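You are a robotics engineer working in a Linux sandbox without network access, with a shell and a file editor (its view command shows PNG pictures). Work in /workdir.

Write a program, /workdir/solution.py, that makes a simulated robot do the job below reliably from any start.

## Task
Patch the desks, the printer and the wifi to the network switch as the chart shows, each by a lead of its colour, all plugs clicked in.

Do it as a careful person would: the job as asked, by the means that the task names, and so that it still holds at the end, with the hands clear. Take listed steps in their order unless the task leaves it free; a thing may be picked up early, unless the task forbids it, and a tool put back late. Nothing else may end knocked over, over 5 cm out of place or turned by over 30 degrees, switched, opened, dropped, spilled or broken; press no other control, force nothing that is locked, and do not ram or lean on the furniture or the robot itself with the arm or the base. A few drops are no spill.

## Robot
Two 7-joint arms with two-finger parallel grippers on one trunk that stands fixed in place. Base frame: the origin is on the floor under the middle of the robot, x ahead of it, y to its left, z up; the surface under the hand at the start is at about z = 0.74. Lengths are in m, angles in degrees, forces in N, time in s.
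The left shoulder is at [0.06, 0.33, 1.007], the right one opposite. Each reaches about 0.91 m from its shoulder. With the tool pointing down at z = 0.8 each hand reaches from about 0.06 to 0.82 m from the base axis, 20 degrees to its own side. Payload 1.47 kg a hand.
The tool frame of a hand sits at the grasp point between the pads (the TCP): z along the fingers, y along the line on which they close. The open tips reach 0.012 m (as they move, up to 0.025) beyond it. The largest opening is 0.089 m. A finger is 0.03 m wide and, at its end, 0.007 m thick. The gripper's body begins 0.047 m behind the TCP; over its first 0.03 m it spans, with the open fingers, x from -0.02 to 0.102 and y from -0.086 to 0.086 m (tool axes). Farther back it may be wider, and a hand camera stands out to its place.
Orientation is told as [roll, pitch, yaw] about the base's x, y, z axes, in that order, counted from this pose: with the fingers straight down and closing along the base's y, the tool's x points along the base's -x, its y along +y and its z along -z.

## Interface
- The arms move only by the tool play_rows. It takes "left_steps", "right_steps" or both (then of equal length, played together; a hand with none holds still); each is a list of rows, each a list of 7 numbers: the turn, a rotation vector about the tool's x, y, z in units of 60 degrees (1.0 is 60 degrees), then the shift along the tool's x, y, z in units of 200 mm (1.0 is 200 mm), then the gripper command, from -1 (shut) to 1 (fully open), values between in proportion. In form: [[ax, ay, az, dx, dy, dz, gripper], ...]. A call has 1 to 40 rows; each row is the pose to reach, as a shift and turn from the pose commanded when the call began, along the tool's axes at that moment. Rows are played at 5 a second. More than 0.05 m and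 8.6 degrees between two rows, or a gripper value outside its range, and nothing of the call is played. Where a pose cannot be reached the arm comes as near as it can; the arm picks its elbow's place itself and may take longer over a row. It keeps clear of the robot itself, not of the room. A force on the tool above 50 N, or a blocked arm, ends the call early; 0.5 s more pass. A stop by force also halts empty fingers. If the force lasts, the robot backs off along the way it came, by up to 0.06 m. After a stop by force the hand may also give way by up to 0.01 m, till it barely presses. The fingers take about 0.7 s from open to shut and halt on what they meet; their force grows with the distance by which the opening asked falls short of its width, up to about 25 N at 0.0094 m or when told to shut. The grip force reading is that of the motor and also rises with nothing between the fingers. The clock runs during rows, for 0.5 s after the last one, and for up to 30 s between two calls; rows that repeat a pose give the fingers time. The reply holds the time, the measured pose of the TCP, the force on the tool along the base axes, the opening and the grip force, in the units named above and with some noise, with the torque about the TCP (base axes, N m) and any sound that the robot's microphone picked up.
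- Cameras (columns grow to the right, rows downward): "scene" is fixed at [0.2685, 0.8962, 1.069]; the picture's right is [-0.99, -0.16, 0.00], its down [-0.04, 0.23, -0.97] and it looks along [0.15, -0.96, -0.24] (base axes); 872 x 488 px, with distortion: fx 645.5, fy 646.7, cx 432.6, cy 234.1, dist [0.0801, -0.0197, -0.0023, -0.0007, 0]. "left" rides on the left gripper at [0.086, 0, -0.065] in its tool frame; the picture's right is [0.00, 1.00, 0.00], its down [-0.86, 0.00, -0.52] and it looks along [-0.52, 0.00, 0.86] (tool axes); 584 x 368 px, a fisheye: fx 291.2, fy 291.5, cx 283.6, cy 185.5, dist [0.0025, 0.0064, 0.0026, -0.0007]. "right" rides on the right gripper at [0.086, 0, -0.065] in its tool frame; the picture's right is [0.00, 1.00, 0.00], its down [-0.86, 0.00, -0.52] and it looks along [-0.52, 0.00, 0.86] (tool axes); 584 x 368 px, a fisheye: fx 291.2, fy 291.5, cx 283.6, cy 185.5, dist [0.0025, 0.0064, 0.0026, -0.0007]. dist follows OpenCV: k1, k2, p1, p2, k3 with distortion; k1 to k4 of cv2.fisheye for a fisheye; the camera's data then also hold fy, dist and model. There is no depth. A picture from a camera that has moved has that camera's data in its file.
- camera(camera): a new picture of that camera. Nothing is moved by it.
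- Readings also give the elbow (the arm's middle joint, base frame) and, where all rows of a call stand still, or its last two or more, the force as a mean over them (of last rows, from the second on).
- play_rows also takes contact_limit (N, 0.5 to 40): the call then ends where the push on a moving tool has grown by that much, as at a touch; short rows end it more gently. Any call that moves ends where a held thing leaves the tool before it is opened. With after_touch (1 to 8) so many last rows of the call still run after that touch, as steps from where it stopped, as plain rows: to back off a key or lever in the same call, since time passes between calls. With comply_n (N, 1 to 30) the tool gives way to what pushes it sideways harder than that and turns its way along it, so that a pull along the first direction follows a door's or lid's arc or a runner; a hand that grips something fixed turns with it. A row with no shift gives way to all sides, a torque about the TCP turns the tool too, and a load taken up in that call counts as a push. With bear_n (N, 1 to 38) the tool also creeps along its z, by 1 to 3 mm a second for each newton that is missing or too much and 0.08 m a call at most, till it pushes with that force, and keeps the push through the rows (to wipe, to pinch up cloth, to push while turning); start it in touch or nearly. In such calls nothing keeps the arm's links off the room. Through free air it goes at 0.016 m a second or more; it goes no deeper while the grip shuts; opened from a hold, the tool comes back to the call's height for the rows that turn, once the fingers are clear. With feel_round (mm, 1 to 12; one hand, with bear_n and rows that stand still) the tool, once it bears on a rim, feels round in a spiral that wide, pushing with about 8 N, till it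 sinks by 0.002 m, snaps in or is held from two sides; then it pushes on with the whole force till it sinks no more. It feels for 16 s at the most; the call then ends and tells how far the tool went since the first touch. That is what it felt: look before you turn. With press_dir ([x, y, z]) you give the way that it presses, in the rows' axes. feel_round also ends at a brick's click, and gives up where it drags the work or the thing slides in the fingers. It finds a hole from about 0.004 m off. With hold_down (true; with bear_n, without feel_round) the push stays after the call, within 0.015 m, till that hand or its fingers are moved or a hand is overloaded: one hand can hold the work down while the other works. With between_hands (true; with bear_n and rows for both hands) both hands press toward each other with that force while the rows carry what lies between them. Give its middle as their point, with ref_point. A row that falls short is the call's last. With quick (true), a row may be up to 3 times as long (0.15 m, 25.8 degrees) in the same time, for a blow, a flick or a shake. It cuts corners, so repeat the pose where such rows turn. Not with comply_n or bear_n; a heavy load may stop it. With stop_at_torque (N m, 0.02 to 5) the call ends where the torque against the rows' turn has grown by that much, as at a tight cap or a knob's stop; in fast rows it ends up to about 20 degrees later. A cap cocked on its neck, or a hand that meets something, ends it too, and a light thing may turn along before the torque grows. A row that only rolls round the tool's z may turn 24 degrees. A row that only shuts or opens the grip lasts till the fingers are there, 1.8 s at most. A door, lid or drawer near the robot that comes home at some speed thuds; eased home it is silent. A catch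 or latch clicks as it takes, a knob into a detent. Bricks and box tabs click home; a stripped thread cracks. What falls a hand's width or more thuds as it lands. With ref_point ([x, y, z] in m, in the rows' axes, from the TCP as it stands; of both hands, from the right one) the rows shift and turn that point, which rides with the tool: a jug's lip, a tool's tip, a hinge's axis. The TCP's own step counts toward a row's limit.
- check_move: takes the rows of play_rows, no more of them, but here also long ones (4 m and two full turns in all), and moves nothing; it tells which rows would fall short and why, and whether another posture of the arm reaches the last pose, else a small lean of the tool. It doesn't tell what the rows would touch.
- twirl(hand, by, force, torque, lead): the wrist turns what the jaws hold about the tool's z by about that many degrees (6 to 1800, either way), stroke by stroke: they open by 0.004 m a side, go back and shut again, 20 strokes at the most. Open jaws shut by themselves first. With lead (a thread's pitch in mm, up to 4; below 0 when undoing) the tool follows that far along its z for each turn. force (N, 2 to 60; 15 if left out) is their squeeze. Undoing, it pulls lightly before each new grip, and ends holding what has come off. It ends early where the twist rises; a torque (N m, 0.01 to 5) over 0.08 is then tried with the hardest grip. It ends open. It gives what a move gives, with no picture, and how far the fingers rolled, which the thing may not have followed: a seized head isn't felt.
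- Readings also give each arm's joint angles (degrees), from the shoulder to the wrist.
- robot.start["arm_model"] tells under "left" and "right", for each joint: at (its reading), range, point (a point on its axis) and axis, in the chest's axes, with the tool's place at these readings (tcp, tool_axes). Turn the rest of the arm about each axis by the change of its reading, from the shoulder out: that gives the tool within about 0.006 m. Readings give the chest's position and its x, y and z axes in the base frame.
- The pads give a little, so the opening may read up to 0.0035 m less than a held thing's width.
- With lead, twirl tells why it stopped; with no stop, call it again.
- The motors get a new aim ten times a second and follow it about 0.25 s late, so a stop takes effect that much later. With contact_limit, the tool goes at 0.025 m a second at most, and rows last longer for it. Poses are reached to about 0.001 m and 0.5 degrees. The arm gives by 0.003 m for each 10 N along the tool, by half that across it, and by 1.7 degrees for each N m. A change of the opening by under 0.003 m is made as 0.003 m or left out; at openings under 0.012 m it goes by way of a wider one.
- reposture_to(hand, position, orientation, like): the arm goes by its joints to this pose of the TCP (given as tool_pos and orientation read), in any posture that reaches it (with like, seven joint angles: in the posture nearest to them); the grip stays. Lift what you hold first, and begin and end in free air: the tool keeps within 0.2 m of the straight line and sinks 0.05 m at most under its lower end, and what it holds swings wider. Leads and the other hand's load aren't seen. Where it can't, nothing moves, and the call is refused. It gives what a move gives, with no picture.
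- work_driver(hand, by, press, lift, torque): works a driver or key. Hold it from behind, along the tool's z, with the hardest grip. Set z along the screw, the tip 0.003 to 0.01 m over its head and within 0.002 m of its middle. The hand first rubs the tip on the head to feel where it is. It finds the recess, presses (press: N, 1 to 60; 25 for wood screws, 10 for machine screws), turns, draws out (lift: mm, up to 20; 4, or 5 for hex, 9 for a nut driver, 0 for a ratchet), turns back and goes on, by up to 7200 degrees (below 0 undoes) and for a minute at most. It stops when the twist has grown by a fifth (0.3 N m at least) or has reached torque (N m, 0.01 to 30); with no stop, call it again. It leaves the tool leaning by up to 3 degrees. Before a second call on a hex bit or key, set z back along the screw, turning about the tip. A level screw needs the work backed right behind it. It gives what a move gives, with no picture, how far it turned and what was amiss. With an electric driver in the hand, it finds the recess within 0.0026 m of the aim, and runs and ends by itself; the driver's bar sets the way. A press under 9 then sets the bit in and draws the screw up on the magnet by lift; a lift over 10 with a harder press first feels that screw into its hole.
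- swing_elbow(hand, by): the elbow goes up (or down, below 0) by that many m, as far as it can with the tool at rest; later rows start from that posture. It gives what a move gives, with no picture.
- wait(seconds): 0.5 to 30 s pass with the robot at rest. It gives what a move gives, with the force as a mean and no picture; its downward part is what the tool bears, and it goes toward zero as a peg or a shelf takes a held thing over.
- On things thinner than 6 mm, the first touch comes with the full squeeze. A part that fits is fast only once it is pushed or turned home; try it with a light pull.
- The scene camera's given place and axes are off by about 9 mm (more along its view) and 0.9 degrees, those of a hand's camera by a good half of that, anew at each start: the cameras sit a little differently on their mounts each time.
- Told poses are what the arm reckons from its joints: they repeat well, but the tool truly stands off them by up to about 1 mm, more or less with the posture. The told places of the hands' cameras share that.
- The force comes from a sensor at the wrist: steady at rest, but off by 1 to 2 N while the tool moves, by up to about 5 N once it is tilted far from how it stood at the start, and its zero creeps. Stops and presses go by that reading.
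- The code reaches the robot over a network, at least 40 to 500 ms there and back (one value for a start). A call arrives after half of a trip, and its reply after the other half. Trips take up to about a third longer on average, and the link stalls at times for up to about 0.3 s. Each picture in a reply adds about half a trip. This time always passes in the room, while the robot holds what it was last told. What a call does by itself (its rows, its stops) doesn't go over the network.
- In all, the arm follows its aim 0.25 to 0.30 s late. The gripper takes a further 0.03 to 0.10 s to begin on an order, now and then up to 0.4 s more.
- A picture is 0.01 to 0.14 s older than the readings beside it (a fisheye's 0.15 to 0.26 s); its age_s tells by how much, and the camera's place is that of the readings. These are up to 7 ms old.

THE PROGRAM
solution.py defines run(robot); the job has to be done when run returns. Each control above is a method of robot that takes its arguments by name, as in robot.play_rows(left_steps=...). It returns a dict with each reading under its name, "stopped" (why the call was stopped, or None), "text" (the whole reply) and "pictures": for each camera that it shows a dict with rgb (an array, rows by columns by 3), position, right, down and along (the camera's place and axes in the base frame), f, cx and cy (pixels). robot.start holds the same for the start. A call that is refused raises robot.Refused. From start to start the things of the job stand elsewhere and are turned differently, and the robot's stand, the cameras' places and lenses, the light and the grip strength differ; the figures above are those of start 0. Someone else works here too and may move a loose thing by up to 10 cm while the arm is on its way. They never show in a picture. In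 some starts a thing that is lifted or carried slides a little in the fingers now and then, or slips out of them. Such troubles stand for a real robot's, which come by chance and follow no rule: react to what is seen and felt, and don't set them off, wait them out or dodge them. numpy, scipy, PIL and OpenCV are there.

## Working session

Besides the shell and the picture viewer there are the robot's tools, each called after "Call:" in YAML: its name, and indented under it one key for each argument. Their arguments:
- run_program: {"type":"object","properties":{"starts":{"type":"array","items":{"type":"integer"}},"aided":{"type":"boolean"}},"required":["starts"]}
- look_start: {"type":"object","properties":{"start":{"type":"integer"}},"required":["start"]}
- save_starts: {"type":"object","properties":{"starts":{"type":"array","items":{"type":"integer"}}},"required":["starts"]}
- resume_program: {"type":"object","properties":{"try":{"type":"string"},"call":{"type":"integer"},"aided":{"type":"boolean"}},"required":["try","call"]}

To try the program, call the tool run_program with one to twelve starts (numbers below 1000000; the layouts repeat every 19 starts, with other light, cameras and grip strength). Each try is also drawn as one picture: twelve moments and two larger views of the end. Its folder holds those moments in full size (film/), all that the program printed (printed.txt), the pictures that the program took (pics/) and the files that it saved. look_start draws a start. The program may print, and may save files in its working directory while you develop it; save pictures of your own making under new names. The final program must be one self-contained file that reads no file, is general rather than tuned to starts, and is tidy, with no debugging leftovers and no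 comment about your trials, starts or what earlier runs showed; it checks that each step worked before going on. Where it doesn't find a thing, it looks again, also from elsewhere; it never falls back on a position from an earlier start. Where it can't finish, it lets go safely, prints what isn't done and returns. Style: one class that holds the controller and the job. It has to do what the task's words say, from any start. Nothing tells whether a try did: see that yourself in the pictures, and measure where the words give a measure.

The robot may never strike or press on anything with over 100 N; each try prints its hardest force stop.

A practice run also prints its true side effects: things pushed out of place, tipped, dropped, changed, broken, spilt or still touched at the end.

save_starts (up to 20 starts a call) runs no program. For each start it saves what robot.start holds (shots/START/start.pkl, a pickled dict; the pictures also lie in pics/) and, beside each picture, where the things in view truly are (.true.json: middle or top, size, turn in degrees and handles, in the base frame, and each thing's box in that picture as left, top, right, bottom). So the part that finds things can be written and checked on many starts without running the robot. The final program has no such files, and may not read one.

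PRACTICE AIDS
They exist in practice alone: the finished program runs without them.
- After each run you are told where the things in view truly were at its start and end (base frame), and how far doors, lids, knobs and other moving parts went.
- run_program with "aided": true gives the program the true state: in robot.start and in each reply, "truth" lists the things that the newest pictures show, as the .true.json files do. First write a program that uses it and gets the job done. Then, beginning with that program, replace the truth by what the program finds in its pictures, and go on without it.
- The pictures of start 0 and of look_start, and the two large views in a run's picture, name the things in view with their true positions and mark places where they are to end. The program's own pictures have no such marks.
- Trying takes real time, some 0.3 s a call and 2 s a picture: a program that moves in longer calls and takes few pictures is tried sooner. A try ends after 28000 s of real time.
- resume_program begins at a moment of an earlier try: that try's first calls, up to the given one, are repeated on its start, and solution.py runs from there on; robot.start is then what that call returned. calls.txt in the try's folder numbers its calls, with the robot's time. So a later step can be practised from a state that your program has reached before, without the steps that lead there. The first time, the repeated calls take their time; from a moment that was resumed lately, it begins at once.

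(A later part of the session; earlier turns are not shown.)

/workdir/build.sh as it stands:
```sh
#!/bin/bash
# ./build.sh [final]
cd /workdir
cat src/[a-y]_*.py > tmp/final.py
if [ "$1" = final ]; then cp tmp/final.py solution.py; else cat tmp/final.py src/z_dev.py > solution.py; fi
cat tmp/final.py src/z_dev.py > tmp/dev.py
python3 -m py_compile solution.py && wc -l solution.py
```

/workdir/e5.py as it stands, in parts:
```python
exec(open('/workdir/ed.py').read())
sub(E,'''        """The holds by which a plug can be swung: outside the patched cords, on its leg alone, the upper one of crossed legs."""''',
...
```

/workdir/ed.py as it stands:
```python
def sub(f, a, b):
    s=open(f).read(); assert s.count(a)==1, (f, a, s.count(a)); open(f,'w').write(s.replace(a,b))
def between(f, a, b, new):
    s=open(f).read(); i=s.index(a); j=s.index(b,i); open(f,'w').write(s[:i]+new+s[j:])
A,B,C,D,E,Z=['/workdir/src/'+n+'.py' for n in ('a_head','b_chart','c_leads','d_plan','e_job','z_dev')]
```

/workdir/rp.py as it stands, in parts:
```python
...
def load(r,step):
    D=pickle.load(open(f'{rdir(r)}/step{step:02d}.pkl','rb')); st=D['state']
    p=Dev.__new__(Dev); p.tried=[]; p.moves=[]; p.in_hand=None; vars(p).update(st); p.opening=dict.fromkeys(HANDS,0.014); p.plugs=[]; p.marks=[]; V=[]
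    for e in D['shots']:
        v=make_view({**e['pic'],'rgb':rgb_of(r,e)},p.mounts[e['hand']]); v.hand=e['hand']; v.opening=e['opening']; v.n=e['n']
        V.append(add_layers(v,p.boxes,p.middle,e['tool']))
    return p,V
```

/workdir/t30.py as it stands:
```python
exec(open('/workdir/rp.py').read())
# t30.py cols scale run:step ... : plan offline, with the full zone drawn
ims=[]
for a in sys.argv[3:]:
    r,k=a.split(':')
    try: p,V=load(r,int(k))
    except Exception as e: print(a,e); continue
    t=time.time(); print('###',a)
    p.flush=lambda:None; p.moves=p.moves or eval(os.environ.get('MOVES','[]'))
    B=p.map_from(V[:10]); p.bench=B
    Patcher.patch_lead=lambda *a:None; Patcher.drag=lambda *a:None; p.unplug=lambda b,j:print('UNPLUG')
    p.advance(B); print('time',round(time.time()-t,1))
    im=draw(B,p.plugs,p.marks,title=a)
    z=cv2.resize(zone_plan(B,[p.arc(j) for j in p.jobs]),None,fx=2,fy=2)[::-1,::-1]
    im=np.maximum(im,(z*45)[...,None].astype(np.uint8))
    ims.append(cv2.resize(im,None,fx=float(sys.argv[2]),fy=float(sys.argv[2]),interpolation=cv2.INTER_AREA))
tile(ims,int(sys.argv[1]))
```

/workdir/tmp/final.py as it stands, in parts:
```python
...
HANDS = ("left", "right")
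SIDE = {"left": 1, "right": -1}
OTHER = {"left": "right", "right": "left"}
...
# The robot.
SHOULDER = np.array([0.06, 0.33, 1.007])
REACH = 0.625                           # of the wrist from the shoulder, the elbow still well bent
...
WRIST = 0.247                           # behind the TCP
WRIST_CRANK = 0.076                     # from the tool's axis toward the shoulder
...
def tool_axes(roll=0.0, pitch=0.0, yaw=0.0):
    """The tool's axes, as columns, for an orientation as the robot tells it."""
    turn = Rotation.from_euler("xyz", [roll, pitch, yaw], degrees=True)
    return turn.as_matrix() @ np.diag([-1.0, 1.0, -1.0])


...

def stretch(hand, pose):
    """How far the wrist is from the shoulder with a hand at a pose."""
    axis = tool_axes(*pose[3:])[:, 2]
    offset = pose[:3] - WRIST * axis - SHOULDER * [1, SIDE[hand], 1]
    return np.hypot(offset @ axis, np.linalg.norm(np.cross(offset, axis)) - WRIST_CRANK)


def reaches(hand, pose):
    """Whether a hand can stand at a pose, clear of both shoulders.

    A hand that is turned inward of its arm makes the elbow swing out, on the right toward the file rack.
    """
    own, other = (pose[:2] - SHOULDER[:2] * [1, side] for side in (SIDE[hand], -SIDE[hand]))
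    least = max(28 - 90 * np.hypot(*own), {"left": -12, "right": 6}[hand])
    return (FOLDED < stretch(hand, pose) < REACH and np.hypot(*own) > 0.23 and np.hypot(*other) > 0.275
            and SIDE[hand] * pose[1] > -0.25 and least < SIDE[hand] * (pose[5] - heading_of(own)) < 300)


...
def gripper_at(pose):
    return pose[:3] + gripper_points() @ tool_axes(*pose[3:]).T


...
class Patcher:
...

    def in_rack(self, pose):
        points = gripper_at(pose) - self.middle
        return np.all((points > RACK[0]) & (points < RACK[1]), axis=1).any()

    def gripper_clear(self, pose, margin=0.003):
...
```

View /workdir/runs/032_start148/film.png

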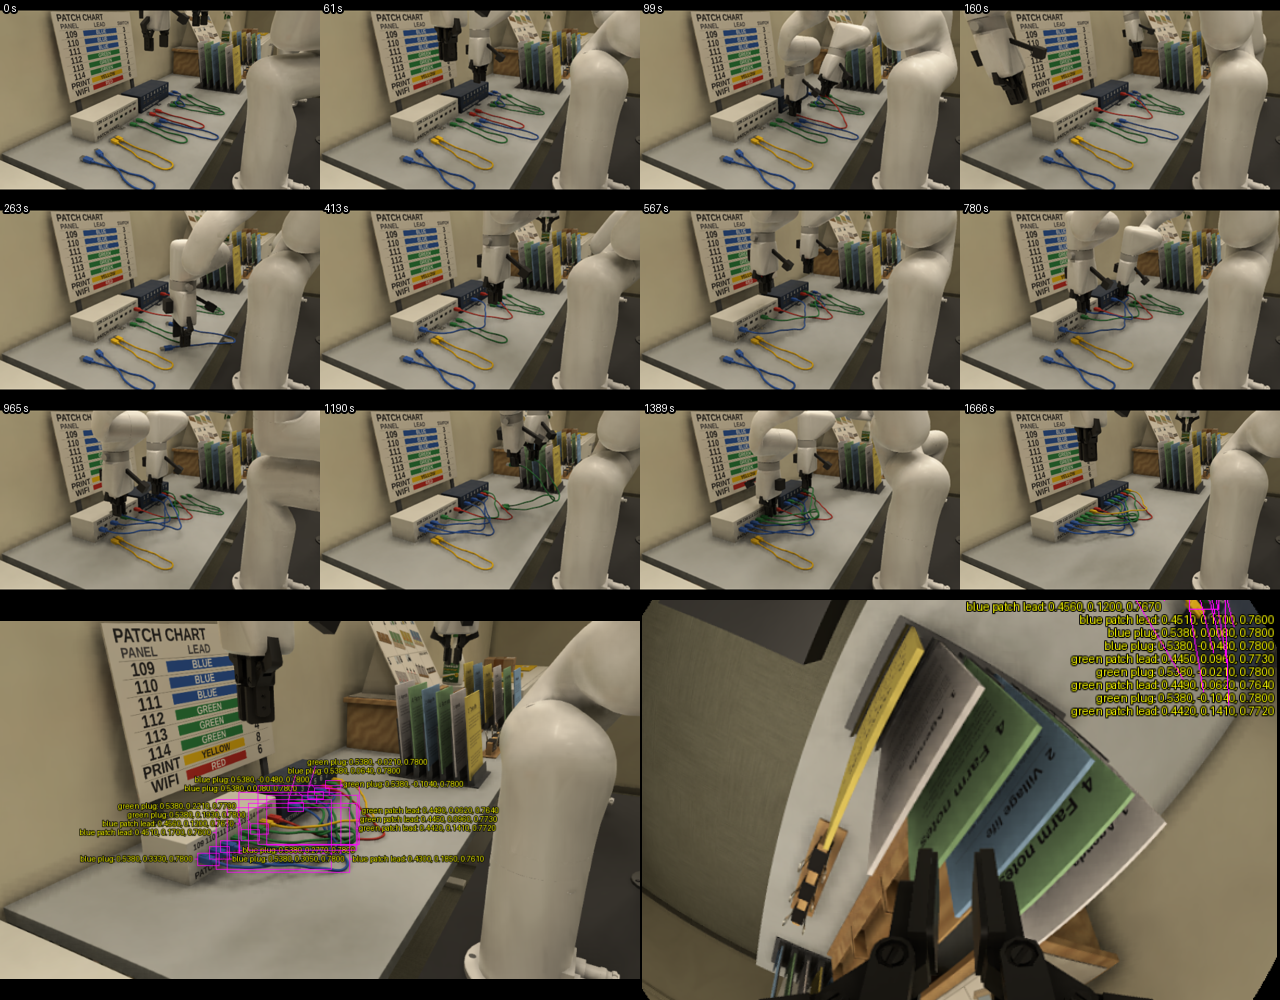

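```bash
cd /workdir && grep -l "leant" runs/03[0-2]_*/out.txt; grep -n "leant\|touched\|struck" runs/03[0-2]_*/out.txt | cut -c1-330 | head -20; awk '/== step 6 /,/== step 7 /' runs/032_start134/out.txt | awk '/PATCH/,0' | cut -c1-260 | head -50
```

```text
runs/032_start134/out.txt
runs/032_start134/out.txt:501:      #374 t=771.1 r n=18 cl=3 p=[0.556, -0.205, 0.7699] o=[-0.4, 8.0, -167.3] F=[0.5, -0.4, -0.2] w=0.0275 J=[-7, 24, 20, 126, -19, 24, 15] ez=1.25 the right forearm leant on something, up to 5 N
runs/032_start134/out.txt:502:      #375 t=772.5 r n=1 cl=None p=[0.5561, -0.2052, 0.7702] o=[-0.4, 8.1, -167.2] F=[0.7, -0.3, 0.1] w=0.0143 J=[-8, 24, 20, 126, -19, 24, 15] ez=1.25 the right forearm leant on something, up to 7 N
runs/032_start134/out.txt:506:      #376 t=776.1 r n=4 cl=4 p=[0.5557, -0.2054, 0.8347] o=[-0.4, 8.0, -167.3] F=[0.4, -0.4, -0.4] w=0.0143 J=[-11, 15, 25, 126, -11, 33, 9] ez=1.28 the right forearm leant on something, up to 7 N
  PATCH green {'panel': 3, 'switch': 1} {grasps=({hand=left flip=0 pose=[0.5463 -0.1706 0.7696 0.0 0.0 17.0] opening=0.0280 back=0.0085 pitch=0 cost=0.0108}, {hand=right flip=-180 pose=[0.5583 -0.2087 0.7695 0.0 8.0 -162.7] opening=0.0280 back=0.0085 pitch=8 c
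  > pick B {hand=left flip=0 pose=[0.5463 -0.1706 0.7696 0.0 0.0 17.0] opening=0.0280 back=0.0085 pitch=0 cost=0.0108} {colour=1 pose=[0.5544 -0.1681 0.7461 0.0 -2.5 17.0] score=0.6757}
      #355 t=730.3 l n=18 cl=None p=[0.5478, -0.1704, 0.8993] o=[0.3, 0.0, 17.1] F=[0.2, -0.1, 0.3] w=0.0275 J=[40, 57, 16, 43, -13, 82, -113] ez=1.12
      #355 t=730.3 r n=18 cl=None p=[0.3597, -0.4197, 1.0596] o=[0.0, 0.1, -60.3] F=[0.4, -0.2, -0.3] w=0.0136 J=[-14, -32, -2, 131, -1, 81, -135] ez=1.28
      #356 t=732.1 l n=4 cl=None p=[0.5468, -0.1702, 0.846] o=[-0.5, -0.1, 17.2] F=[0.6, 0.2, 0.4] w=0.0275 J=[38, 56, 16, 53, -14, 71, -112] ez=1.13
      #358 t=734.0 l n=1 cl=None p=[0.5463, -0.1705, 0.8314] o=[0.0, -0.2, 17.7] F=[0.9, 0.4, 0.5] w=0.0275 J=[38, 58, 16, 54, -14, 70, -111] ez=1.12
  > take left [0.5462 -0.1700 0.7695 0.0 0.0 18.2] 
      #359 t=738.5 l n=18 cl=3 p=[0.5457, -0.1697, 0.7688] o=[0.1, 0.4, 18.2] F=[0.6, 0.4, 0.4] w=0.0275 J=[38, 62, 15, 56, -15, 64, -110] ez=1.10
      #360 t=740.0 l n=1 cl=None p=[0.5457, -0.1698, 0.7689] o=[0.1, 0.4, 18.2] F=[0.6, 0.3, 0.4] w=0.0143 J=[38, 62, 15, 56, -15, 64, -110] ez=1.10
  < take 0.0143
  < pick True
      #361 t=743.1 l n=3 cl=4 p=[0.5354, -0.1761, 0.821] o=[0.0, -0.2, 17.2] F=[0.6, 0.4, 0.0] w=0.0143 J=[38, 57, 16, 56, -15, 68, -110] ez=1.12
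      #362 t=746.1 l n=3 cl=4 p=[0.5077, -0.1324, 0.8194] o=[-0.1, -0.1, 24.5] F=[0.7, 0.3, -0.1] w=0.0143 J=[34, 44, 16, 80, -13, 58, -102] ez=1.18
      #363 t=749.8 l n=4 cl=4 p=[0.4552, -0.0903, 0.8202] o=[-19.9, 0.3, 34.1] F=[0.4, 0.2, 0.1] w=0.0143 J=[29, 23, 17, 122, -7, 17, -96] ez=1.26
      #364 t=754.5 r n=19 cl=None p=[0.5577, -0.2079, 0.9004] o=[0.1, 8.2, -162.5] F=[0.3, -0.2, 0.0] w=0.0136 J=[-12, 8, 27, 122, -5, 42, 0] ez=1.29
      #366 t=757.0 r n=4 cl=None p=[0.5955, -0.1973, 0.9048] o=[0.0, -0.3, -162.6] F=[0.4, -0.8, -0.2] w=0.0136 J=[-11, 21, 28, 103, -12, 59, 4] ez=1.26
      #368 t=759.4 r n=4 cl=None p=[0.5331, -0.1398, 0.9047] o=[0.0, 0.3, -162.6] F=[0.7, -0.6, -0.2] w=0.0136 J=[-8, 13, 32, 114, -8, 55, 10] ez=1.28
  < find_partner (B, {colour=1 pose=[0.5638 -0.2038 0.7461 0.0 -1.4 13.4] score=0.7832})
  > pick B {hand=right flip=-180 pose=[0.5555 -0.2058 0.7696 0.0 8.0 -166.6] opening=0.0280 back=0.0085 pitch=8 cost=0.4008} {colour=1 pose=[0.5638 -0.2038 0.7461 0.0 -1.4 13.4] score=0.7832}
      #370 t=763.0 r n=2 cl=None p=[0.5557, -0.2051, 0.901] o=[0.1, 8.1, -166.5] F=[0.5, -0.3, 0.0] w=0.0275 J=[-13, 8, 28, 122, -6, 43, 5] ez=1.29
      #371 t=764.8 r n=4 cl=None p=[0.5543, -0.206, 0.844] o=[0.1, 8.0, -166.7] F=[0.7, -0.3, -0.1] w=0.0275 J=[-12, 14, 26, 126, -11, 34, 9] ez=1.28
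      #373 t=766.6 r n=1 cl=None p=[0.5566, -0.2061, 0.8295] o=[0.1, 8.0, -166.7] F=[0.5, -0.6, -0.1] w=0.0275 J=[-11, 16, 25, 126, -13, 32, 10] ez=1.27
  > take right [0.5558 -0.2059 0.7695 0.0 8.0 -166.9] 
      #374 t=771.1 r n=18 cl=3 p=[0.556, -0.205, 0.7699] o=[-0.4, 8.0, -167.3] F=[0.5, -0.4, -0.2] w=0.0275 J=[-7, 24, 20, 126, -19, 24, 15] ez=1.25 the right forearm leant on something, up to 5 N
      #375 t=772.5 r n=1 cl=None p=[0.5561, -0.2052, 0.7702] o=[-0.4, 8.1, -167.2] F=[0.7, -0.3, 0.1] w=0.0143 J=[-8, 24, 20, 126, -19, 24, 15] ez=1.25 the right forearm leant on something, up to 7 N
  < take 0.0143
  < pick True
      #376 t=776.1 l n=4 cl=4 p=[0.4546, -0.0906, 0.8351] o=[-19.9, 0.3, 34.1] F=[0.5, 0.8, 0.3] w=0.0143 J=[28, 21, 18, 122, -6, 19, -96] ez=1.26
      #376 t=776.1 r n=4 cl=4 p=[0.5557, -0.2054, 0.8347] o=[-0.4, 8.0, -167.3] F=[0.4, -0.4, -0.4] w=0.0143 J=[-11, 15, 25, 126, -11, 33, 9] ez=1.28 the right forearm leant on something, up to 7 N
      #377 t=779.6 l n=4 cl=4 p=[0.4549, -0.0912, 0.8999] o=[-19.9, 0.3, 34.1] F=[0.7, 0.5, 0.1] w=0.0143 J=[26, 14, 21, 119, -2, 28, -99] ez=1.28
      #377 t=779.6 r n=4 cl=4 p=[0.5558, -0.2051, 0.8998] o=[-0.4, 8.1, -167.3] F=[0.7, -0.2, -0.4] w=0.0143 J=[-12, 8, 27, 122, -5, 43, 5] ez=1.29
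      #378 t=783.4 l n=4 cl=4 p=[0.4546, -0.0914, 0.9706] o=[-19.9, 0.3, 34.1] F=[0.5, 0.5, 0.1] w=0.0143 J=[24, 8, 22, 114, 1, 39, -100] ez=1.29
      #378 t=783.4 r n=4 cl=4 p=[0.5563, -0.2046, 0.9702] o=[-0.4, 8.0, -167.3] F=[0.4, -0.4, -0.7] w=0.0143 J=[-12, 2, 27, 116, -1, 54, 2] ez=1.30
      #379 t=787.7 l n=17 cl=None p=[0.4501, 0.2997, 0.9708] o=[0.3, 0.1, 0.4] F=[0.4, 0.1, 0.0] w=0.0143 J=[6, -15, -1, 132, -1, 63, -175] ez=1.30
      #379 t=787.7 r n=17 cl=None p=[0.4538, 0.085, 0.9691] o=[0.0, 7.7, -179.6] F=[0.5, -0.4, -0.2] w=0.0143 J=[14, 20, 40, 98, -21, 64, 60] ez=1.27
      #380 t=797.5 l n=10 cl=4 p=[0.5889, 0.2994, 0.8553] o=[-0.3, -0.2, -0.1] F=[0.2, 0.5, 0.2] w=0.0143 J=[120, -53, -101, 108, -56, 70, -141] ez=1.17
      #380 t=797.5 r n=10 cl=4 p=[0.5896, 0.0857, 0.8558] o=[0.0, 8.1, -179.7] F=[0.5, -0.3, -0.4] w=0.0143 J=[18, 46, 32, 76, -32, 60, 56] ez=1.18
  < present True
      #381 t=798.7 l n=1 cl=None p=[0.5888, 0.2994, 0.8554] o=[-0.2, -0.2, -0.1] F=[0.4, 0.7, 0.2] w=0.0143 J=[120, -53, -101, 108, -56, 70, -141] ez=1.17
      #383 t=801.7 l n=2 cl=4 p=[0.6026, 0.2995, 0.8228] o=[0.2, 0.6, 0.4] F=[0.5, 0.0, 0.4] w=0.0143 J=[125, -56, -106, 105, -59, 69, -140] ez=1.16
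      #384 t=804.3 l n=8 cl=3 p=[0.6027, 0.2992, 0.8018] o=[0.2, 0.6, -0.1] F=[0.5, 0.3, 0.4] w=0.0143 J=[126, -58, -108, 105, -61, 68, -140] ez=1.15
  > push [0.0000 0.0000 0.0005 0.0 0.0]
      #385 t=805.8 l n=3 cl=None p=[0.6077, 0.2995, 0.8035] o=[-0.4, 1.0, -0.1] F=[0.3, 0.4, 0.4] w=0.0143 J=[127, -59, -108, 104, -60, 68, -141] ez=1.15
      #386 t=807.4 l n=3 cl=None p=[0.6184, 0.2992, 0.8031] o=[0.2, 0.7, -0.1] F=[-3.8, -0.6, 1.2] w=0.0143 J=[129, -59, -109, 101, -61, 69, -141] ez=1.14
      #387 t=808.6 l n=1 cl=None p=[0.6202, 0.2992, 0.8027] o=[0.1, 0.3, 0.0] F=[-4.4, -1.4, -1.9] w=0.0143 J=[129, -59, -109, 101, -61, 68, -141] ez=1.14
      #388 t=809.7 l n=1 cl=None p=[0.6216, 0.2991, 0.8028] o=[0.1, 0.3, 0.0] F=[-8.3, -0.7, 0.5] w=0.0143 J=[129, -59, -109, 101, -61, 69, -141] ez=1.14
      #389 t=810.9 l n=1 cl=None p=[0.6231, 0.2991, 0.8029] o=[0.2, 0.5, 0.1] F=[-12.6, 0.2, 2.4] w=0.0143 J=[129, -60, -109, 100, -61, 69, -141] ez=1.14
      #390 t=812.0 l n=1 cl=None p=[0.625, 0.2989, 0.8027] o=[0.1, 0.1, 0.0] F=[-12.0, 0.0, 0.2] w=0.0143 J=[129, -60, -109, 100, -61, 69, -141] ez=1.14
      #391 t=813.2 l n=1 cl=None p=[0.627, 0.2993, 0.8024] o=[0.1, 0.1, 0.0] F=[-14.9, 0.5, 0.1] w=0.0143 J=[130, -60, -109, 100, -61, 69, -142] ez=1.14 heard: snap
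  < push inf
```

```bash
cd /workdir && awk '/== step 19 /,/== step 20 /' runs/032_start140/out.txt | grep -E "push|inhand|take|pick" | cut -c1-200 | head -60; awk '/== step 15 /,/== step 16 /' runs/032_start134/out.txt | awk '/< push_home/,0' | cut -c1-240 | head -30
```

```text
  lead blue cost=-6.75 pickup=0.25 job=False sure=True l:[0.4192 0.2671 0.7462 0.0 -2.2 1.0]/0.74 r:[0.3791 0.2093 0.7462 0.0 -0.1 25.4]/0.74
  > pick B {hand=right flip=0 pose=[0.3714 0.2056 0.7697 0.0 0.0 25.4] opening=0.0280 back=0.0085 pitch=0 cost=0.0653} {colour=0 pose=[0.3791 0.2093 0.7462 0.0 -0.1 25.4] score=0.7406}
  > take right [0.3713 0.2062 0.7695 0.0 0.0 26.4] 
  < take 0.0151
  < pick True
  > pick B {hand=left flip=0 pose=[0.3811 0.2514 0.7698 0.0 0.0 -0.0] opening=0.0280 back=0.0085 pitch=0 cost=0.0298} {colour=0 pose=[0.3896 0.2514 0.7463 0.0 -1.5 -0.0] score=0.8699}
  > take left [0.3814 0.2513 0.7695 0.0 0.0 0.4] 
  < take 0.0144
  < pick True
  > push [0.0000 0.0000 0.0005 0.0 0.0]
  < push 0.0041
  > push [0.0000 0.0000 0.0030 0.0 0.0]
  < push 0.0042
  > push [0.0000 0.0000 0.0005 0.0 6.0]
  < push 0.0040
  > push [0.0000 0.0000 0.0005 0.0 -6.0]
  < push 0.0041
  > push [0.0000 0.0000 -0.0020 0.0 0.0]
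  < push 0.0047
  > push [0.0000 0.0000 0.0055 0.0 0.0]
  < push 0.0021
  > push [0.0000 0.0020 0.0005 0.0 0.0]
  < push 0.0049
  > push [0.0000 0.0020 0.0030 0.0 0.0]
  < push 0.0046
  > push [0.0000 0.0020 0.0005 0.0 6.0]
  < push 0.0046
  > push [0.0000 0.0020 0.0005 0.0 -6.0]
  < push 0.0027
  > push [0.0000 0.0020 -0.0020 0.0 0.0]
  < push 0.0027
  > push [0.0000 0.0020 0.0055 0.0 0.0]
  < push 0.0020
  > push [0.0000 0.0040 0.0005 0.0 0.0]
  < push 0.0023
  > push [0.0000 0.0020 -0.0045 0.0 0.0]
  < push 0.0021
  > push [0.0000 0.0020 0.0005 5.0 0.0]
  < push 0.0049
  > push [0.0000 0.0020 0.0005 -5.0 0.0]
  < push 0.0045
  > push [0.0000 0.0020 0.0005 0.0 12.0]
  < push 0.0055
  > push [0.0000 0.0020 0.0005 0.0 -12.0]
  < push 0.0040
  < push_home False
  inhand a8.0 b24.1 p0.2
  < push_home True
      #862 t=1759.1 r n=1 cl=None p=[0.6246, 0.0025, 0.8022] o=[-0.7, -3.4, 0.5] F=[1.1, 0.4, 0.2] w=0.0143 J=[25, 45, 9, 80, -11, 53, -143] ez=1.18
      #863 t=1760.5 r n=1 cl=None p=[0.6248, 0.0003, 0.8024] o=[-0.9, -3.3, 0.4] F=[-1.2, -3.2, 1.4] w=0.0201 J=[25, 45, 9, 80, -11, 53, -143] ez=1.18
      #864 t=1763.5 r n=3 cl=4 p=[0.6246, 0.0027, 0.8548] o=[-0.7, -3.4, 0.5] F=[1.0, -0.6, -0.1] w=0.0204 J=[24, 41, 10, 78, -10, 59, -144] ez=1.19
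  inhand a9.2 b23.1 p1.0
  < insert True
      #865 t=1764.7 l n=1 cl=None p=[0.5886, 0.327, 0.8554] o=[0.0, 0.1, 0.1] F=[-0.4, 0.0, 0.1] w=0.0143 J=[129, -32, -122, 111, -32, 56, -158] ez=1.24
      #867 t=1767.8 l n=2 cl=4 p=[0.6015, 0.3278, 0.8189] o=[0.3, -1.5, 0.2] F=[-0.5, 0.1, -0.1] w=0.0143 J=[134, -36, -128, 110, -37, 51, -155] ez=1.23
      #868 t=1770.2 l n=7 cl=3 p=[0.6012, 0.3271, 0.7998] o=[-0.2, -1.7, -0.3] F=[-0.2, -0.1, -0.2] w=0.0143 J=[134, -38, -129, 111, -40, 49, -154] ez=1.22
  > push [0.0000 0.0000 0.0005 0.0 0.0]
      #869 t=1771.7 l n=3 cl=None p=[0.6066, 0.3286, 0.8] o=[-0.3, -1.2, 0.3] F=[-0.5, 0.0, -0.2] w=0.0143 J=[135, -39, -129, 109, -39, 50, -154] ez=1.21
      #870 t=1773.3 l n=3 cl=None p=[0.6172, 0.3272, 0.7994] o=[0.3, -1.3, 0.3] F=[-4.6, 0.1, 0.1] w=0.0143 J=[138, -40, -131, 106, -39, 51, -154] ez=1.21
      #871 t=1774.4 l n=1 cl=None p=[0.6191, 0.3268, 0.799] o=[0.5, -1.7, 0.3] F=[-4.3, 0.1, -1.8] w=0.0143 J=[138, -40, -131, 106, -40, 50, -154] ez=1.21
      #872 t=1775.6 l n=1 cl=None p=[0.6209, 0.3269, 0.7991] o=[0.5, -1.6, 0.3] F=[-9.2, 0.4, 1.2] w=0.0143 J=[138, -40, -131, 106, -40, 51, -154] ez=1.21
      #873 t=1776.7 l n=1 cl=None p=[0.6219, 0.3272, 0.7993] o=[0.3, -1.7, -0.2] F=[-12.5, 0.3, 0.4] w=0.0143 J=[138, -41, -131, 106, -40, 50, -154] ez=1.21
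      #874 t=1777.9 l n=1 cl=None p=[0.6226, 0.3271, 0.7992] o=[0.3, -1.5, -0.2] F=[-15.2, 0.6, 0.2] w=0.0143 J=[138, -41, -131, 105, -40, 51, -154] ez=1.21
      #875 t=1779.2 l n=2 cl=None p=[0.6244, 0.327, 0.7999] o=[0.3, 0.4, -0.1] F=[-19.8, 1.3, 0.5] w=0.0143 J=[139, -42, -131, 102, -39, 54, -155] ez=1.20
      #876 t=1780.8 l n=3 cl=None p=[0.6255, 0.3268, 0.7976] o=[0.2, -4.2, -0.1] F=[-17.6, 0.1, 0.9] w=0.0143 J=[137, -40, -131, 107, -42, 47, -153] ez=1.21 heard: snap
  < push inf
  < push_home True
      #877 t=1782.0 l n=1 cl=None p=[0.6255, 0.3267, 0.7977] o=[0.4, -4.0, -0.1] F=[-0.2, 0.5, -0.4] w=0.0143 J=[137, -40, -131, 107, -42, 48, -153] ez=1.21
      #878 t=1783.3 l n=1 cl=None p=[0.6255, 0.3292, 0.7976] o=[0.5, -4.0, 0.1] F=[-1.5, 3.4, 0.8] w=0.0201 J=[137, -40, -131, 107, -42, 48, -153] ez=1.21
      #879 t=1784.6 l n=3 cl=4 p=[0.6256, 0.3295, 0.7984] o=[0.4, -4.0, 0.0] F=[-1.3, 2.2, 1.1] w=0.0201 J=[137, -40, -130, 107, -42, 48, -153] ez=1.21 stopped in row 1 (left hand): the force on the tool changed by as much as was asked; the
      #880 t=1785.8 l n=1 cl=None p=[0.6255, 0.3278, 0.798] o=[0.6, -4.6, -0.2] F=[-2.2, 6.2, 2.8] w=0.0197 J=[137, -40, -130, 108, -43, 47, -152] ez=1.21
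      #881 t=1787.2 l n=3 cl=4 p=[0.6253, 0.3283, 0.7985] o=[0.6, -4.5, -0.2] F=[-1.6, 2.5, 1.4] w=0.0201 J=[136, -40, -130, 108, -43, 47, -152] ez=1.21 stopped in row 1 (left hand): the force on the tool changed by as much as was asked; th
      #882 t=1788.3 l n=1 cl=None p=[0.6253, 0.3282, 0.7984] o=[0.6, -4.5, -0.2] F=[-2.5, 3.7, 2.5] w=0.0201 J=[136, -40, -130, 108, -43, 47, -152] ez=1.21
      #883 t=1790.0 l n=2 cl=4 p=[0.6254, 0.3301, 0.7979] o=[0.3, -4.5, -0.7] F=[0.0, -0.5, -0.2] w=0.0204 J=[136, -41, -130, 108, -43, 47, -153] ez=1.21 stopped in row 2 (left hand): the force on the tool changed by as much as was asked; t
      #884 t=1791.2 l n=1 cl=None p=[0.6253, 0.3296, 0.7981] o=[0.8, -4.4, 0.2] F=[-1.0, 0.2, 0.4] w=0.0204 J=[136, -41, -130, 107, -43, 48, -152] ez=1.21
      #885 t=1794.4 l n=3 cl=4 p=[0.6249, 0.3293, 0.8547] o=[0.9, -4.8, 0.2] F=[-0.2, 0.4, -0.3] w=0.0204 J=[132, -35, -124, 107, -38, 53, -155] ez=1.23
  inhand a9.6 b19.7 p1.4
```

```bash
cd /workdir && ls shots | head -3; cat > t51.py <<'EOF'
import pickle, glob, re, numpy as np
from scipy.spatial.transform import Rotation as R
np.set_printoptions(precision=3, suppress=True, linewidth=200)
st = pickle.load(open(sorted(glob.glob('shots/*/start.pkl'))[0], 'rb'))
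m = st['arm_model']['right']
print(m.keys() if isinstance(m, dict) else m)
js = m['joints']
chest = np.array([0, 0, 1.0071])
def fk(q):
    P = [np.array(j['point'], float) for j in js] + [np.array(m['tcp'], float)]
    A = [np.array(j['axis'], float) for j in js]
    for k in range(7):
        r = R.from_rotvec(A[k] * np.radians(q[k] - js[k]['at']))
        for i in range(k + 1, 8): P[i] = P[k] + r.apply(P[i] - P[k])
        for i in range(k + 1, 7): A[i] = r.apply(A[i])
    return np.array(P) + chest, np.array(A)
P, A = fk([-7, 24, 20, 126, -19, 24, 15]); print(P, A)
rows = []
for d in sorted(glob.glob('runs/02[5-9]_*') + glob.glob('runs/03*')):
    try: mid = pickle.load(open(d + '/step00.pkl', 'rb'))['state']['middle']
    except Exception: continue
    for l in open(d + '/out.txt'):
        g = re.match(r'\s+#(\d+) t=\S+ r n=.* p=(\[.*?\]) o=(\[.*?\]).* J=(\[.*?\])', l)
        if not g: continue
        p = np.array(eval(g[2]))
        if p[1] - mid[1] > -0.28 or p[2] > 0.81: continue
        P, A = fk(eval(g[4]))
        rows.append((P[5][1] - mid[1], d[5:], g[1], p - mid, g[3], P[5] - mid, A[5], 'LEANT' * ('leant' in l)))
rows.sort(key=lambda r: r[0])
seen = set()
for r in rows:
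    key = (r[1], int(r[2]) // 6)
    if key in seen and not r[-1]: continue
    seen.add(key)
    if len(seen) < 45 or r[-1]: print(*r[1:])
EOF
python3 t51.py
```

```text
0
1
10
dict_keys(['at', 'range', 'point', 'axis', 'slides', 'tcp', 'tool_axes'])Traceback (most recent call last):
  File "/workdir/t51.py", line 7, in <module>
    js = m['joints']
         ~^^^^^^^^^^
KeyError: 'joints'
```

```bash
cd /workdir && sed -i "s/^js = m\['joints'\]/js = [dict(at=a, point=p, axis=x) for a, p, x in zip(m['at'], m['point'], m['axis'])]/" t51.py && python3 t51.py
```

```text
dict_keys(['at', 'range', 'point', 'axis', 'slides', 'tcp', 'tool_axes'])
[[ 0.06  -0.33   1.007]
 [ 0.06  -0.33   1.007]
 [ 0.178 -0.345  1.275]
 [ 0.225 -0.332  1.255]
 [ 0.458 -0.25   1.005]
 [ 0.458 -0.25   1.005]
 [ 0.538 -0.211  0.92 ]
 [ 0.559 -0.206  0.771]] [[ 0.     0.     1.   ]
 [ 0.122  0.993  0.   ]
 [ 0.404 -0.05   0.913]
 [-0.196  0.971  0.139]
 [ 0.486  0.219 -0.846]
 [-0.462  0.886 -0.036]
 [ 0.142  0.034 -0.989]]
030_start105 1342 [ 0.085 -0.44   0.029] [-0.1, 0.0, -26.0] [ 0.008 -0.435  0.271] [0.109 0.994 0.001] 
030_start105 1344 [ 0.085 -0.44   0.03 ] [-0.1, 0.0, -26.0] [ 0.008 -0.435  0.271] [0.109 0.994 0.001] 
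032_start134 375 [-0.092 -0.356  0.03 ] [-0.4, 8.1, -167.2] [-0.189 -0.407  0.265] [-0.447  0.894 -0.036] LEANT
028_start77 234 [-0.092 -0.359  0.03 ] [0.4, 8.0, -168.3] [-0.191 -0.406  0.263] [-0.45   0.892 -0.048] 
032_start134 374 [-0.092 -0.356  0.03 ] [-0.4, 8.0, -167.3] [-0.191 -0.4    0.265] [-0.462  0.886 -0.036] LEANT
028_start85 744 [-0.078 -0.372  0.029] [-0.2, -0.2, -161.7] [-0.15  -0.399  0.276] [-0.254  0.967 -0.002] 
028_start77 233 [-0.092 -0.358  0.029] [0.4, 8.0, -168.3] [-0.192 -0.399  0.263] [-0.465  0.884 -0.048] 
032_start142 691 [-0.079 -0.371  0.029] [-0.5, 0.0, -163.3] [-0.15  -0.392  0.276] [-0.258  0.966  0.009] 
027_start59 187 [-0.183 -0.385  0.027] [0.0, -0.1, -92.7] [-0.26  -0.39   0.272] [-0.013  1.     0.001] 
027_start58 398 [-0.092 -0.357  0.029] [0.0, -0.2, -166.7] [-0.158 -0.39   0.281] [-0.472  0.882  0.001] 
030_start96 572 [-0.091 -0.358  0.03 ] [0.0, -0.3, -168.0] [-0.157 -0.389  0.279] [-0.462  0.887  0.005] 
030_start104 687 [-0.079 -0.373  0.029] [-0.2, -0.3, -165.0] [-0.151 -0.387  0.276] [-0.115  0.993  0.005] 
032_start140 676 [-0.144 -0.363  0.025] [0.0, -0.2, 3.2] [-0.219 -0.386  0.269] [-0.243  0.97  -0.003] 
032_start140 678 [-0.144 -0.363  0.026] [0.0, -0.3, 3.2] [-0.219 -0.386  0.269] [-0.243  0.97  -0.003] 
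030_start105 1053 [-0.066 -0.381  0.034] [0.0, -0.1, -49.3] [-0.141 -0.383  0.285] [-0.024  1.    -0.006] 
030_start105 1056 [-0.066 -0.381  0.052] [0.0, -0.1, -49.3] [-0.142 -0.383  0.301] [-0.024  1.    -0.008] 
030_start102 645 [-0.131 -0.364  0.044] [-0.3, 0.2, -0.5] [-0.206 -0.38   0.292] [-0.227  0.974 -0.004] 
030_start102 641 [-0.131 -0.363  0.029] [0.1, 0.0, -0.5] [-0.205 -0.379  0.275] [-0.243  0.97   0.002] 
028_start83 812 [-0.155 -0.365  0.053] [0.1, -0.1, 2.4] [-0.231 -0.377  0.298] [-0.174  0.985  0.   ] 
028_start83 808 [-0.155 -0.365  0.029] [-0.2, 0.0, 2.1] [-0.229 -0.377  0.276] [-0.174  0.985  0.   ] 
030_start105 1080 [-0.066 -0.379  0.06 ] [0.1, 0.1, -49.7] [-0.143 -0.377  0.309] [0.032 0.999 0.   ] 
026_start52 710 [-0.138 -0.362  0.026] [-0.3, 0.0, -159.5] [-0.211 -0.377  0.273] [-0.174  0.985  0.014] 
030_start105 1078 [-0.067 -0.38   0.04 ] [-0.1, -0.3, -49.2] [-0.141 -0.377  0.286] [ 0.032  0.999 -0.006] 
030_start105 1230 [-0.035 -0.37   0.047] [0.1, -0.1, -35.6] [-0.11  -0.373  0.293] [ 0.038  0.999 -0.005] 
030_start105 1227 [-0.035 -0.37   0.029] [0.1, -0.1, -35.6] [-0.11  -0.373  0.276] [0.051 0.999 0.001] 
032_start142 643 [-0.122 -0.347  0.029] [0.1, -0.3, -158.9] [-0.191 -0.372  0.276] [-0.361  0.933 -0.002] 
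031_start128 810 [-0.137 -0.364  0.026] [0.1, 0.1, -157.2] [-0.216 -0.371  0.27 ] [-0.114  0.993  0.001] 
030_start105 1254 [-0.019 -0.376  0.061] [0.4, -0.2, -30.8] [-0.096 -0.371  0.308] [0.098 0.995 0.005] 
031_start128 809 [-0.138 -0.363  0.03 ] [0.1, 0.1, -157.2] [-0.216 -0.371  0.274] [-0.098  0.995 -0.002] 
030_start105 1253 [-0.019 -0.376  0.041] [0.0, 0.1, -30.8] [-0.095 -0.371  0.283] [ 0.098  0.995 -0.01 ] 
030_start96 673 [-0.14  -0.327  0.03 ] [-0.1, 0.1, -127.4] [-0.202 -0.371  0.275] [-0.53   0.848  0.002] 
030_start105 1307 [ 0.034 -0.368  0.029] [0.0, 0.1, -18.0] [-0.041 -0.37   0.28 ] [0.027 1.    0.005] 
030_start105 1308 [ 0.034 -0.367  0.025] [0.0, 0.1, -18.0] [-0.041 -0.37   0.27 ] [0.027 1.    0.003] 
030_start105 1086 [-0.029 -0.372  0.048] [-0.2, -0.1, -41.6] [-0.107 -0.37   0.297] [-0.009  1.    -0.006] 
032_start139 94 [-0.103 -0.369  0.029] [0.2, 0.3, -23.1] [-0.179 -0.369  0.274] [-0.059  0.998  0.007] 
026_start48 711 [-0.168 -0.342  0.025] [0.1, 0.0, -172.8] [-0.242 -0.368  0.269] [-0.295  0.956  0.   ] 
028_start84 735 [-0.069 -0.334  0.026] [0.1, -0.1, -160.4] [-0.138 -0.368  0.272] [-0.369  0.93  -0.001] 
030_start105 1367 [-0.001 -0.37   0.031] [0.1, -0.1, -37.1] [-0.077 -0.368  0.279] [ 0.05   0.999 -0.   ] 
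030_start105 1368 [-0.001 -0.37   0.03 ] [0.1, -0.1, -37.1] [-0.077 -0.368  0.279] [ 0.05   0.999 -0.   ] 
032_start134 735 [-0.103 -0.342  0.029] [-0.2, 0.0, -135.0] [-0.172 -0.368  0.276] [-0.331  0.943  0.008] 
031_start122 717 [ 0.01  -0.336  0.03 ] [0.0, 0.0, -166.2] [-0.062 -0.367  0.273] [-0.314  0.95   0.   ] 
030_start104 640 [-0.123 -0.346  0.03 ] [0.0, 0.3, -160.2] [-0.197 -0.366  0.276] [-0.238  0.971  0.001] 
030_start104 642 [-0.123 -0.346  0.025] [0.0, 0.3, -160.2] [-0.197 -0.366  0.269] [-0.238  0.971  0.005] 
030_start105 1679 [-0.052 -0.355  0.045] [0.0, -0.6, -28.3] [-0.13  -0.365  0.292] [-0.048  0.999 -0.011] 
030_start105 1023 [-0.175 -0.361  0.032] [0.1, 0.0, -69.3] [-0.253 -0.365  0.279] [-0.081  0.997  0.004] 
```

```bash
cd /workdir && cat > tmp/e.py <<'EOF'
exec(open('/workdir/ed.py').read())
between(D, 'def stretch(hand, pose):', 'def reaches(hand, pose):', '''def wrist_at(hand, pose):
    """Where the wrist is with a hand at a pose: up the tool's axis, and from there toward the shoulder."""
    axis = tool_axes(*pose[3:])[:, 2]
    aside = SHOULDERS[hand] - pose[:3]
    aside -= (aside @ axis) * axis
    return pose[:3] - WRIST * axis + WRIST_CRANK * aside / np.linalg.norm(aside)


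def stretch(hand, pose):
    """How far the wrist is from the shoulder with a hand at a pose."""
    return np.linalg.norm(wrist_at(hand, pose) - SHOULDERS[hand])


''')
sub(A, 'SHOULDER = np.array([0.06, 0.33, 1.007])', 'SHOULDERS = {hand: np.array([0.06, SIDE[hand] * 0.33, 1.007]) for hand in HANDS}')
sub(D, 'own, other = (pose[:2] - SHOULDER[:2] * [1, side] for side in (SIDE[hand], -SIDE[hand]))', 'own, other = (pose[:2] - SHOULDERS[which][:2] for which in (hand, OTHER[hand]))')
for f in (D, E):
    s = open(f).read().replace('SHOULDER * [1, SIDE[hand], 1]', 'SHOULDERS[hand]'); open(f, 'w').write(s)
sub(E, '''    def in_rack(self, pose):
        points = gripper_at(pose) - self.middle
''', '''    def in_rack(self, pose):
        """Whether the gripper or the right wrist's housing would touch the file rack at a pose."""
        points = np.vstack([gripper_at(pose), wrist_at("right", pose) - [0, 0.08, 0.013]]) - self.middle
''')
EOF
python3 tmp/e.py; grep -n "SHOULDER\b" src/*.py t*.py rp.py | head; ./build.sh; python3 t30.py 2 0.6 032_134:6 032_142:12 032_134:13 032_139:1 2>&1 | grep -E "###|PATCH|DRAG|Error" | cut -c1-420
```

```text
1913 solution.py
### 032_134:6
  DRAG draw green {hold={hand=left pose=[0.4617 0.2613 0.7639 0.0 0.0 174.8] opening=0.0200 core=0.0080 index=-15 cost=0.9527} route=([0.4617 0.2613 0.7839 0.0 0.0 174.8], [0.4010 0.2772 0.7839 0.0 0.0 171.9], [0.3402 0.2929 0.7839 0.0 0.0 169.0]) cost=7.2624} PRED ([0.4831 0.2517 0.7457 0.0 0.3 -7.0], [0.4797 0.2273 0.7466 0.0 -0.8 -2.2])
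### 032_142:12
  PATCH green {'panel': 3, 'switch': 1} {grasps=({hand=left flip=0 pose=[0.5093 -0.1723 0.7694 0.0 0.0 42.7] opening=0.0280 back=0.0085 pitch=0 cost=0.0197}, {hand=right flip=-180 pose=[0.5699 -0.2710 0.7700 0.0 0.0 -164.1] opening=0.0280 back=0.0085 pitch=0 cost=0.4590}) swing=([0.5015 -0.1814 0.8200 0.0 0.0 42.7], [0.4877 -0.1706 0.8200 0.0 0.0 45.2], [0.4574 -0.1529 0.8200 -20.0 0.0 50.2]) cost=0.5838}
### 032_134:13
  PATCH blue {'panel': 0, 'switch': 2} {grasps=({hand=left flip=0 pose=[0.5207 -0.1046 0.7694 0.0 0.0 78.0] opening=0.0280 back=0.0085 pitch=0 cost=0.0212}, {hand=right flip=-180 pose=[0.5484 -0.1968 0.7694 0.0 0.0 -121.2] opening=0.0280 back=0.0085 pitch=0 cost=0.4386}) swing=([0.5095 -0.1089 0.8200 0.0 0.0 78.0], [0.4891 -0.0710 0.8200 0.0 0.0 85.5], [0.4596 -0.0398 0.8200 -20.0 0.0 93.0]) cost=0.6303}
### 032_139:1
  PATCH green {'panel': 4, 'switch': 6} {grasps=({hand=left flip=0 pose=[0.5843 -0.1301 0.7701 0.0 0.0 40.7] opening=0.0280 back=0.0085 pitch=0 cost=0.0858}, {hand=right flip=0 pose=[0.5452 -0.3194 0.7700 0.0 0.0 -26.2] opening=0.0280 back=0.0085 pitch=0 cost=0.6453}) swing=([0.5726 -0.1330 0.8200 0.0 0.0 40.7], [0.5726 -0.1330 0.8200 0.0 0.0 40.7], [0.5726 -0.1330 0.8200 -20.0 0.0 40.7]) cost=0.7310}
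```

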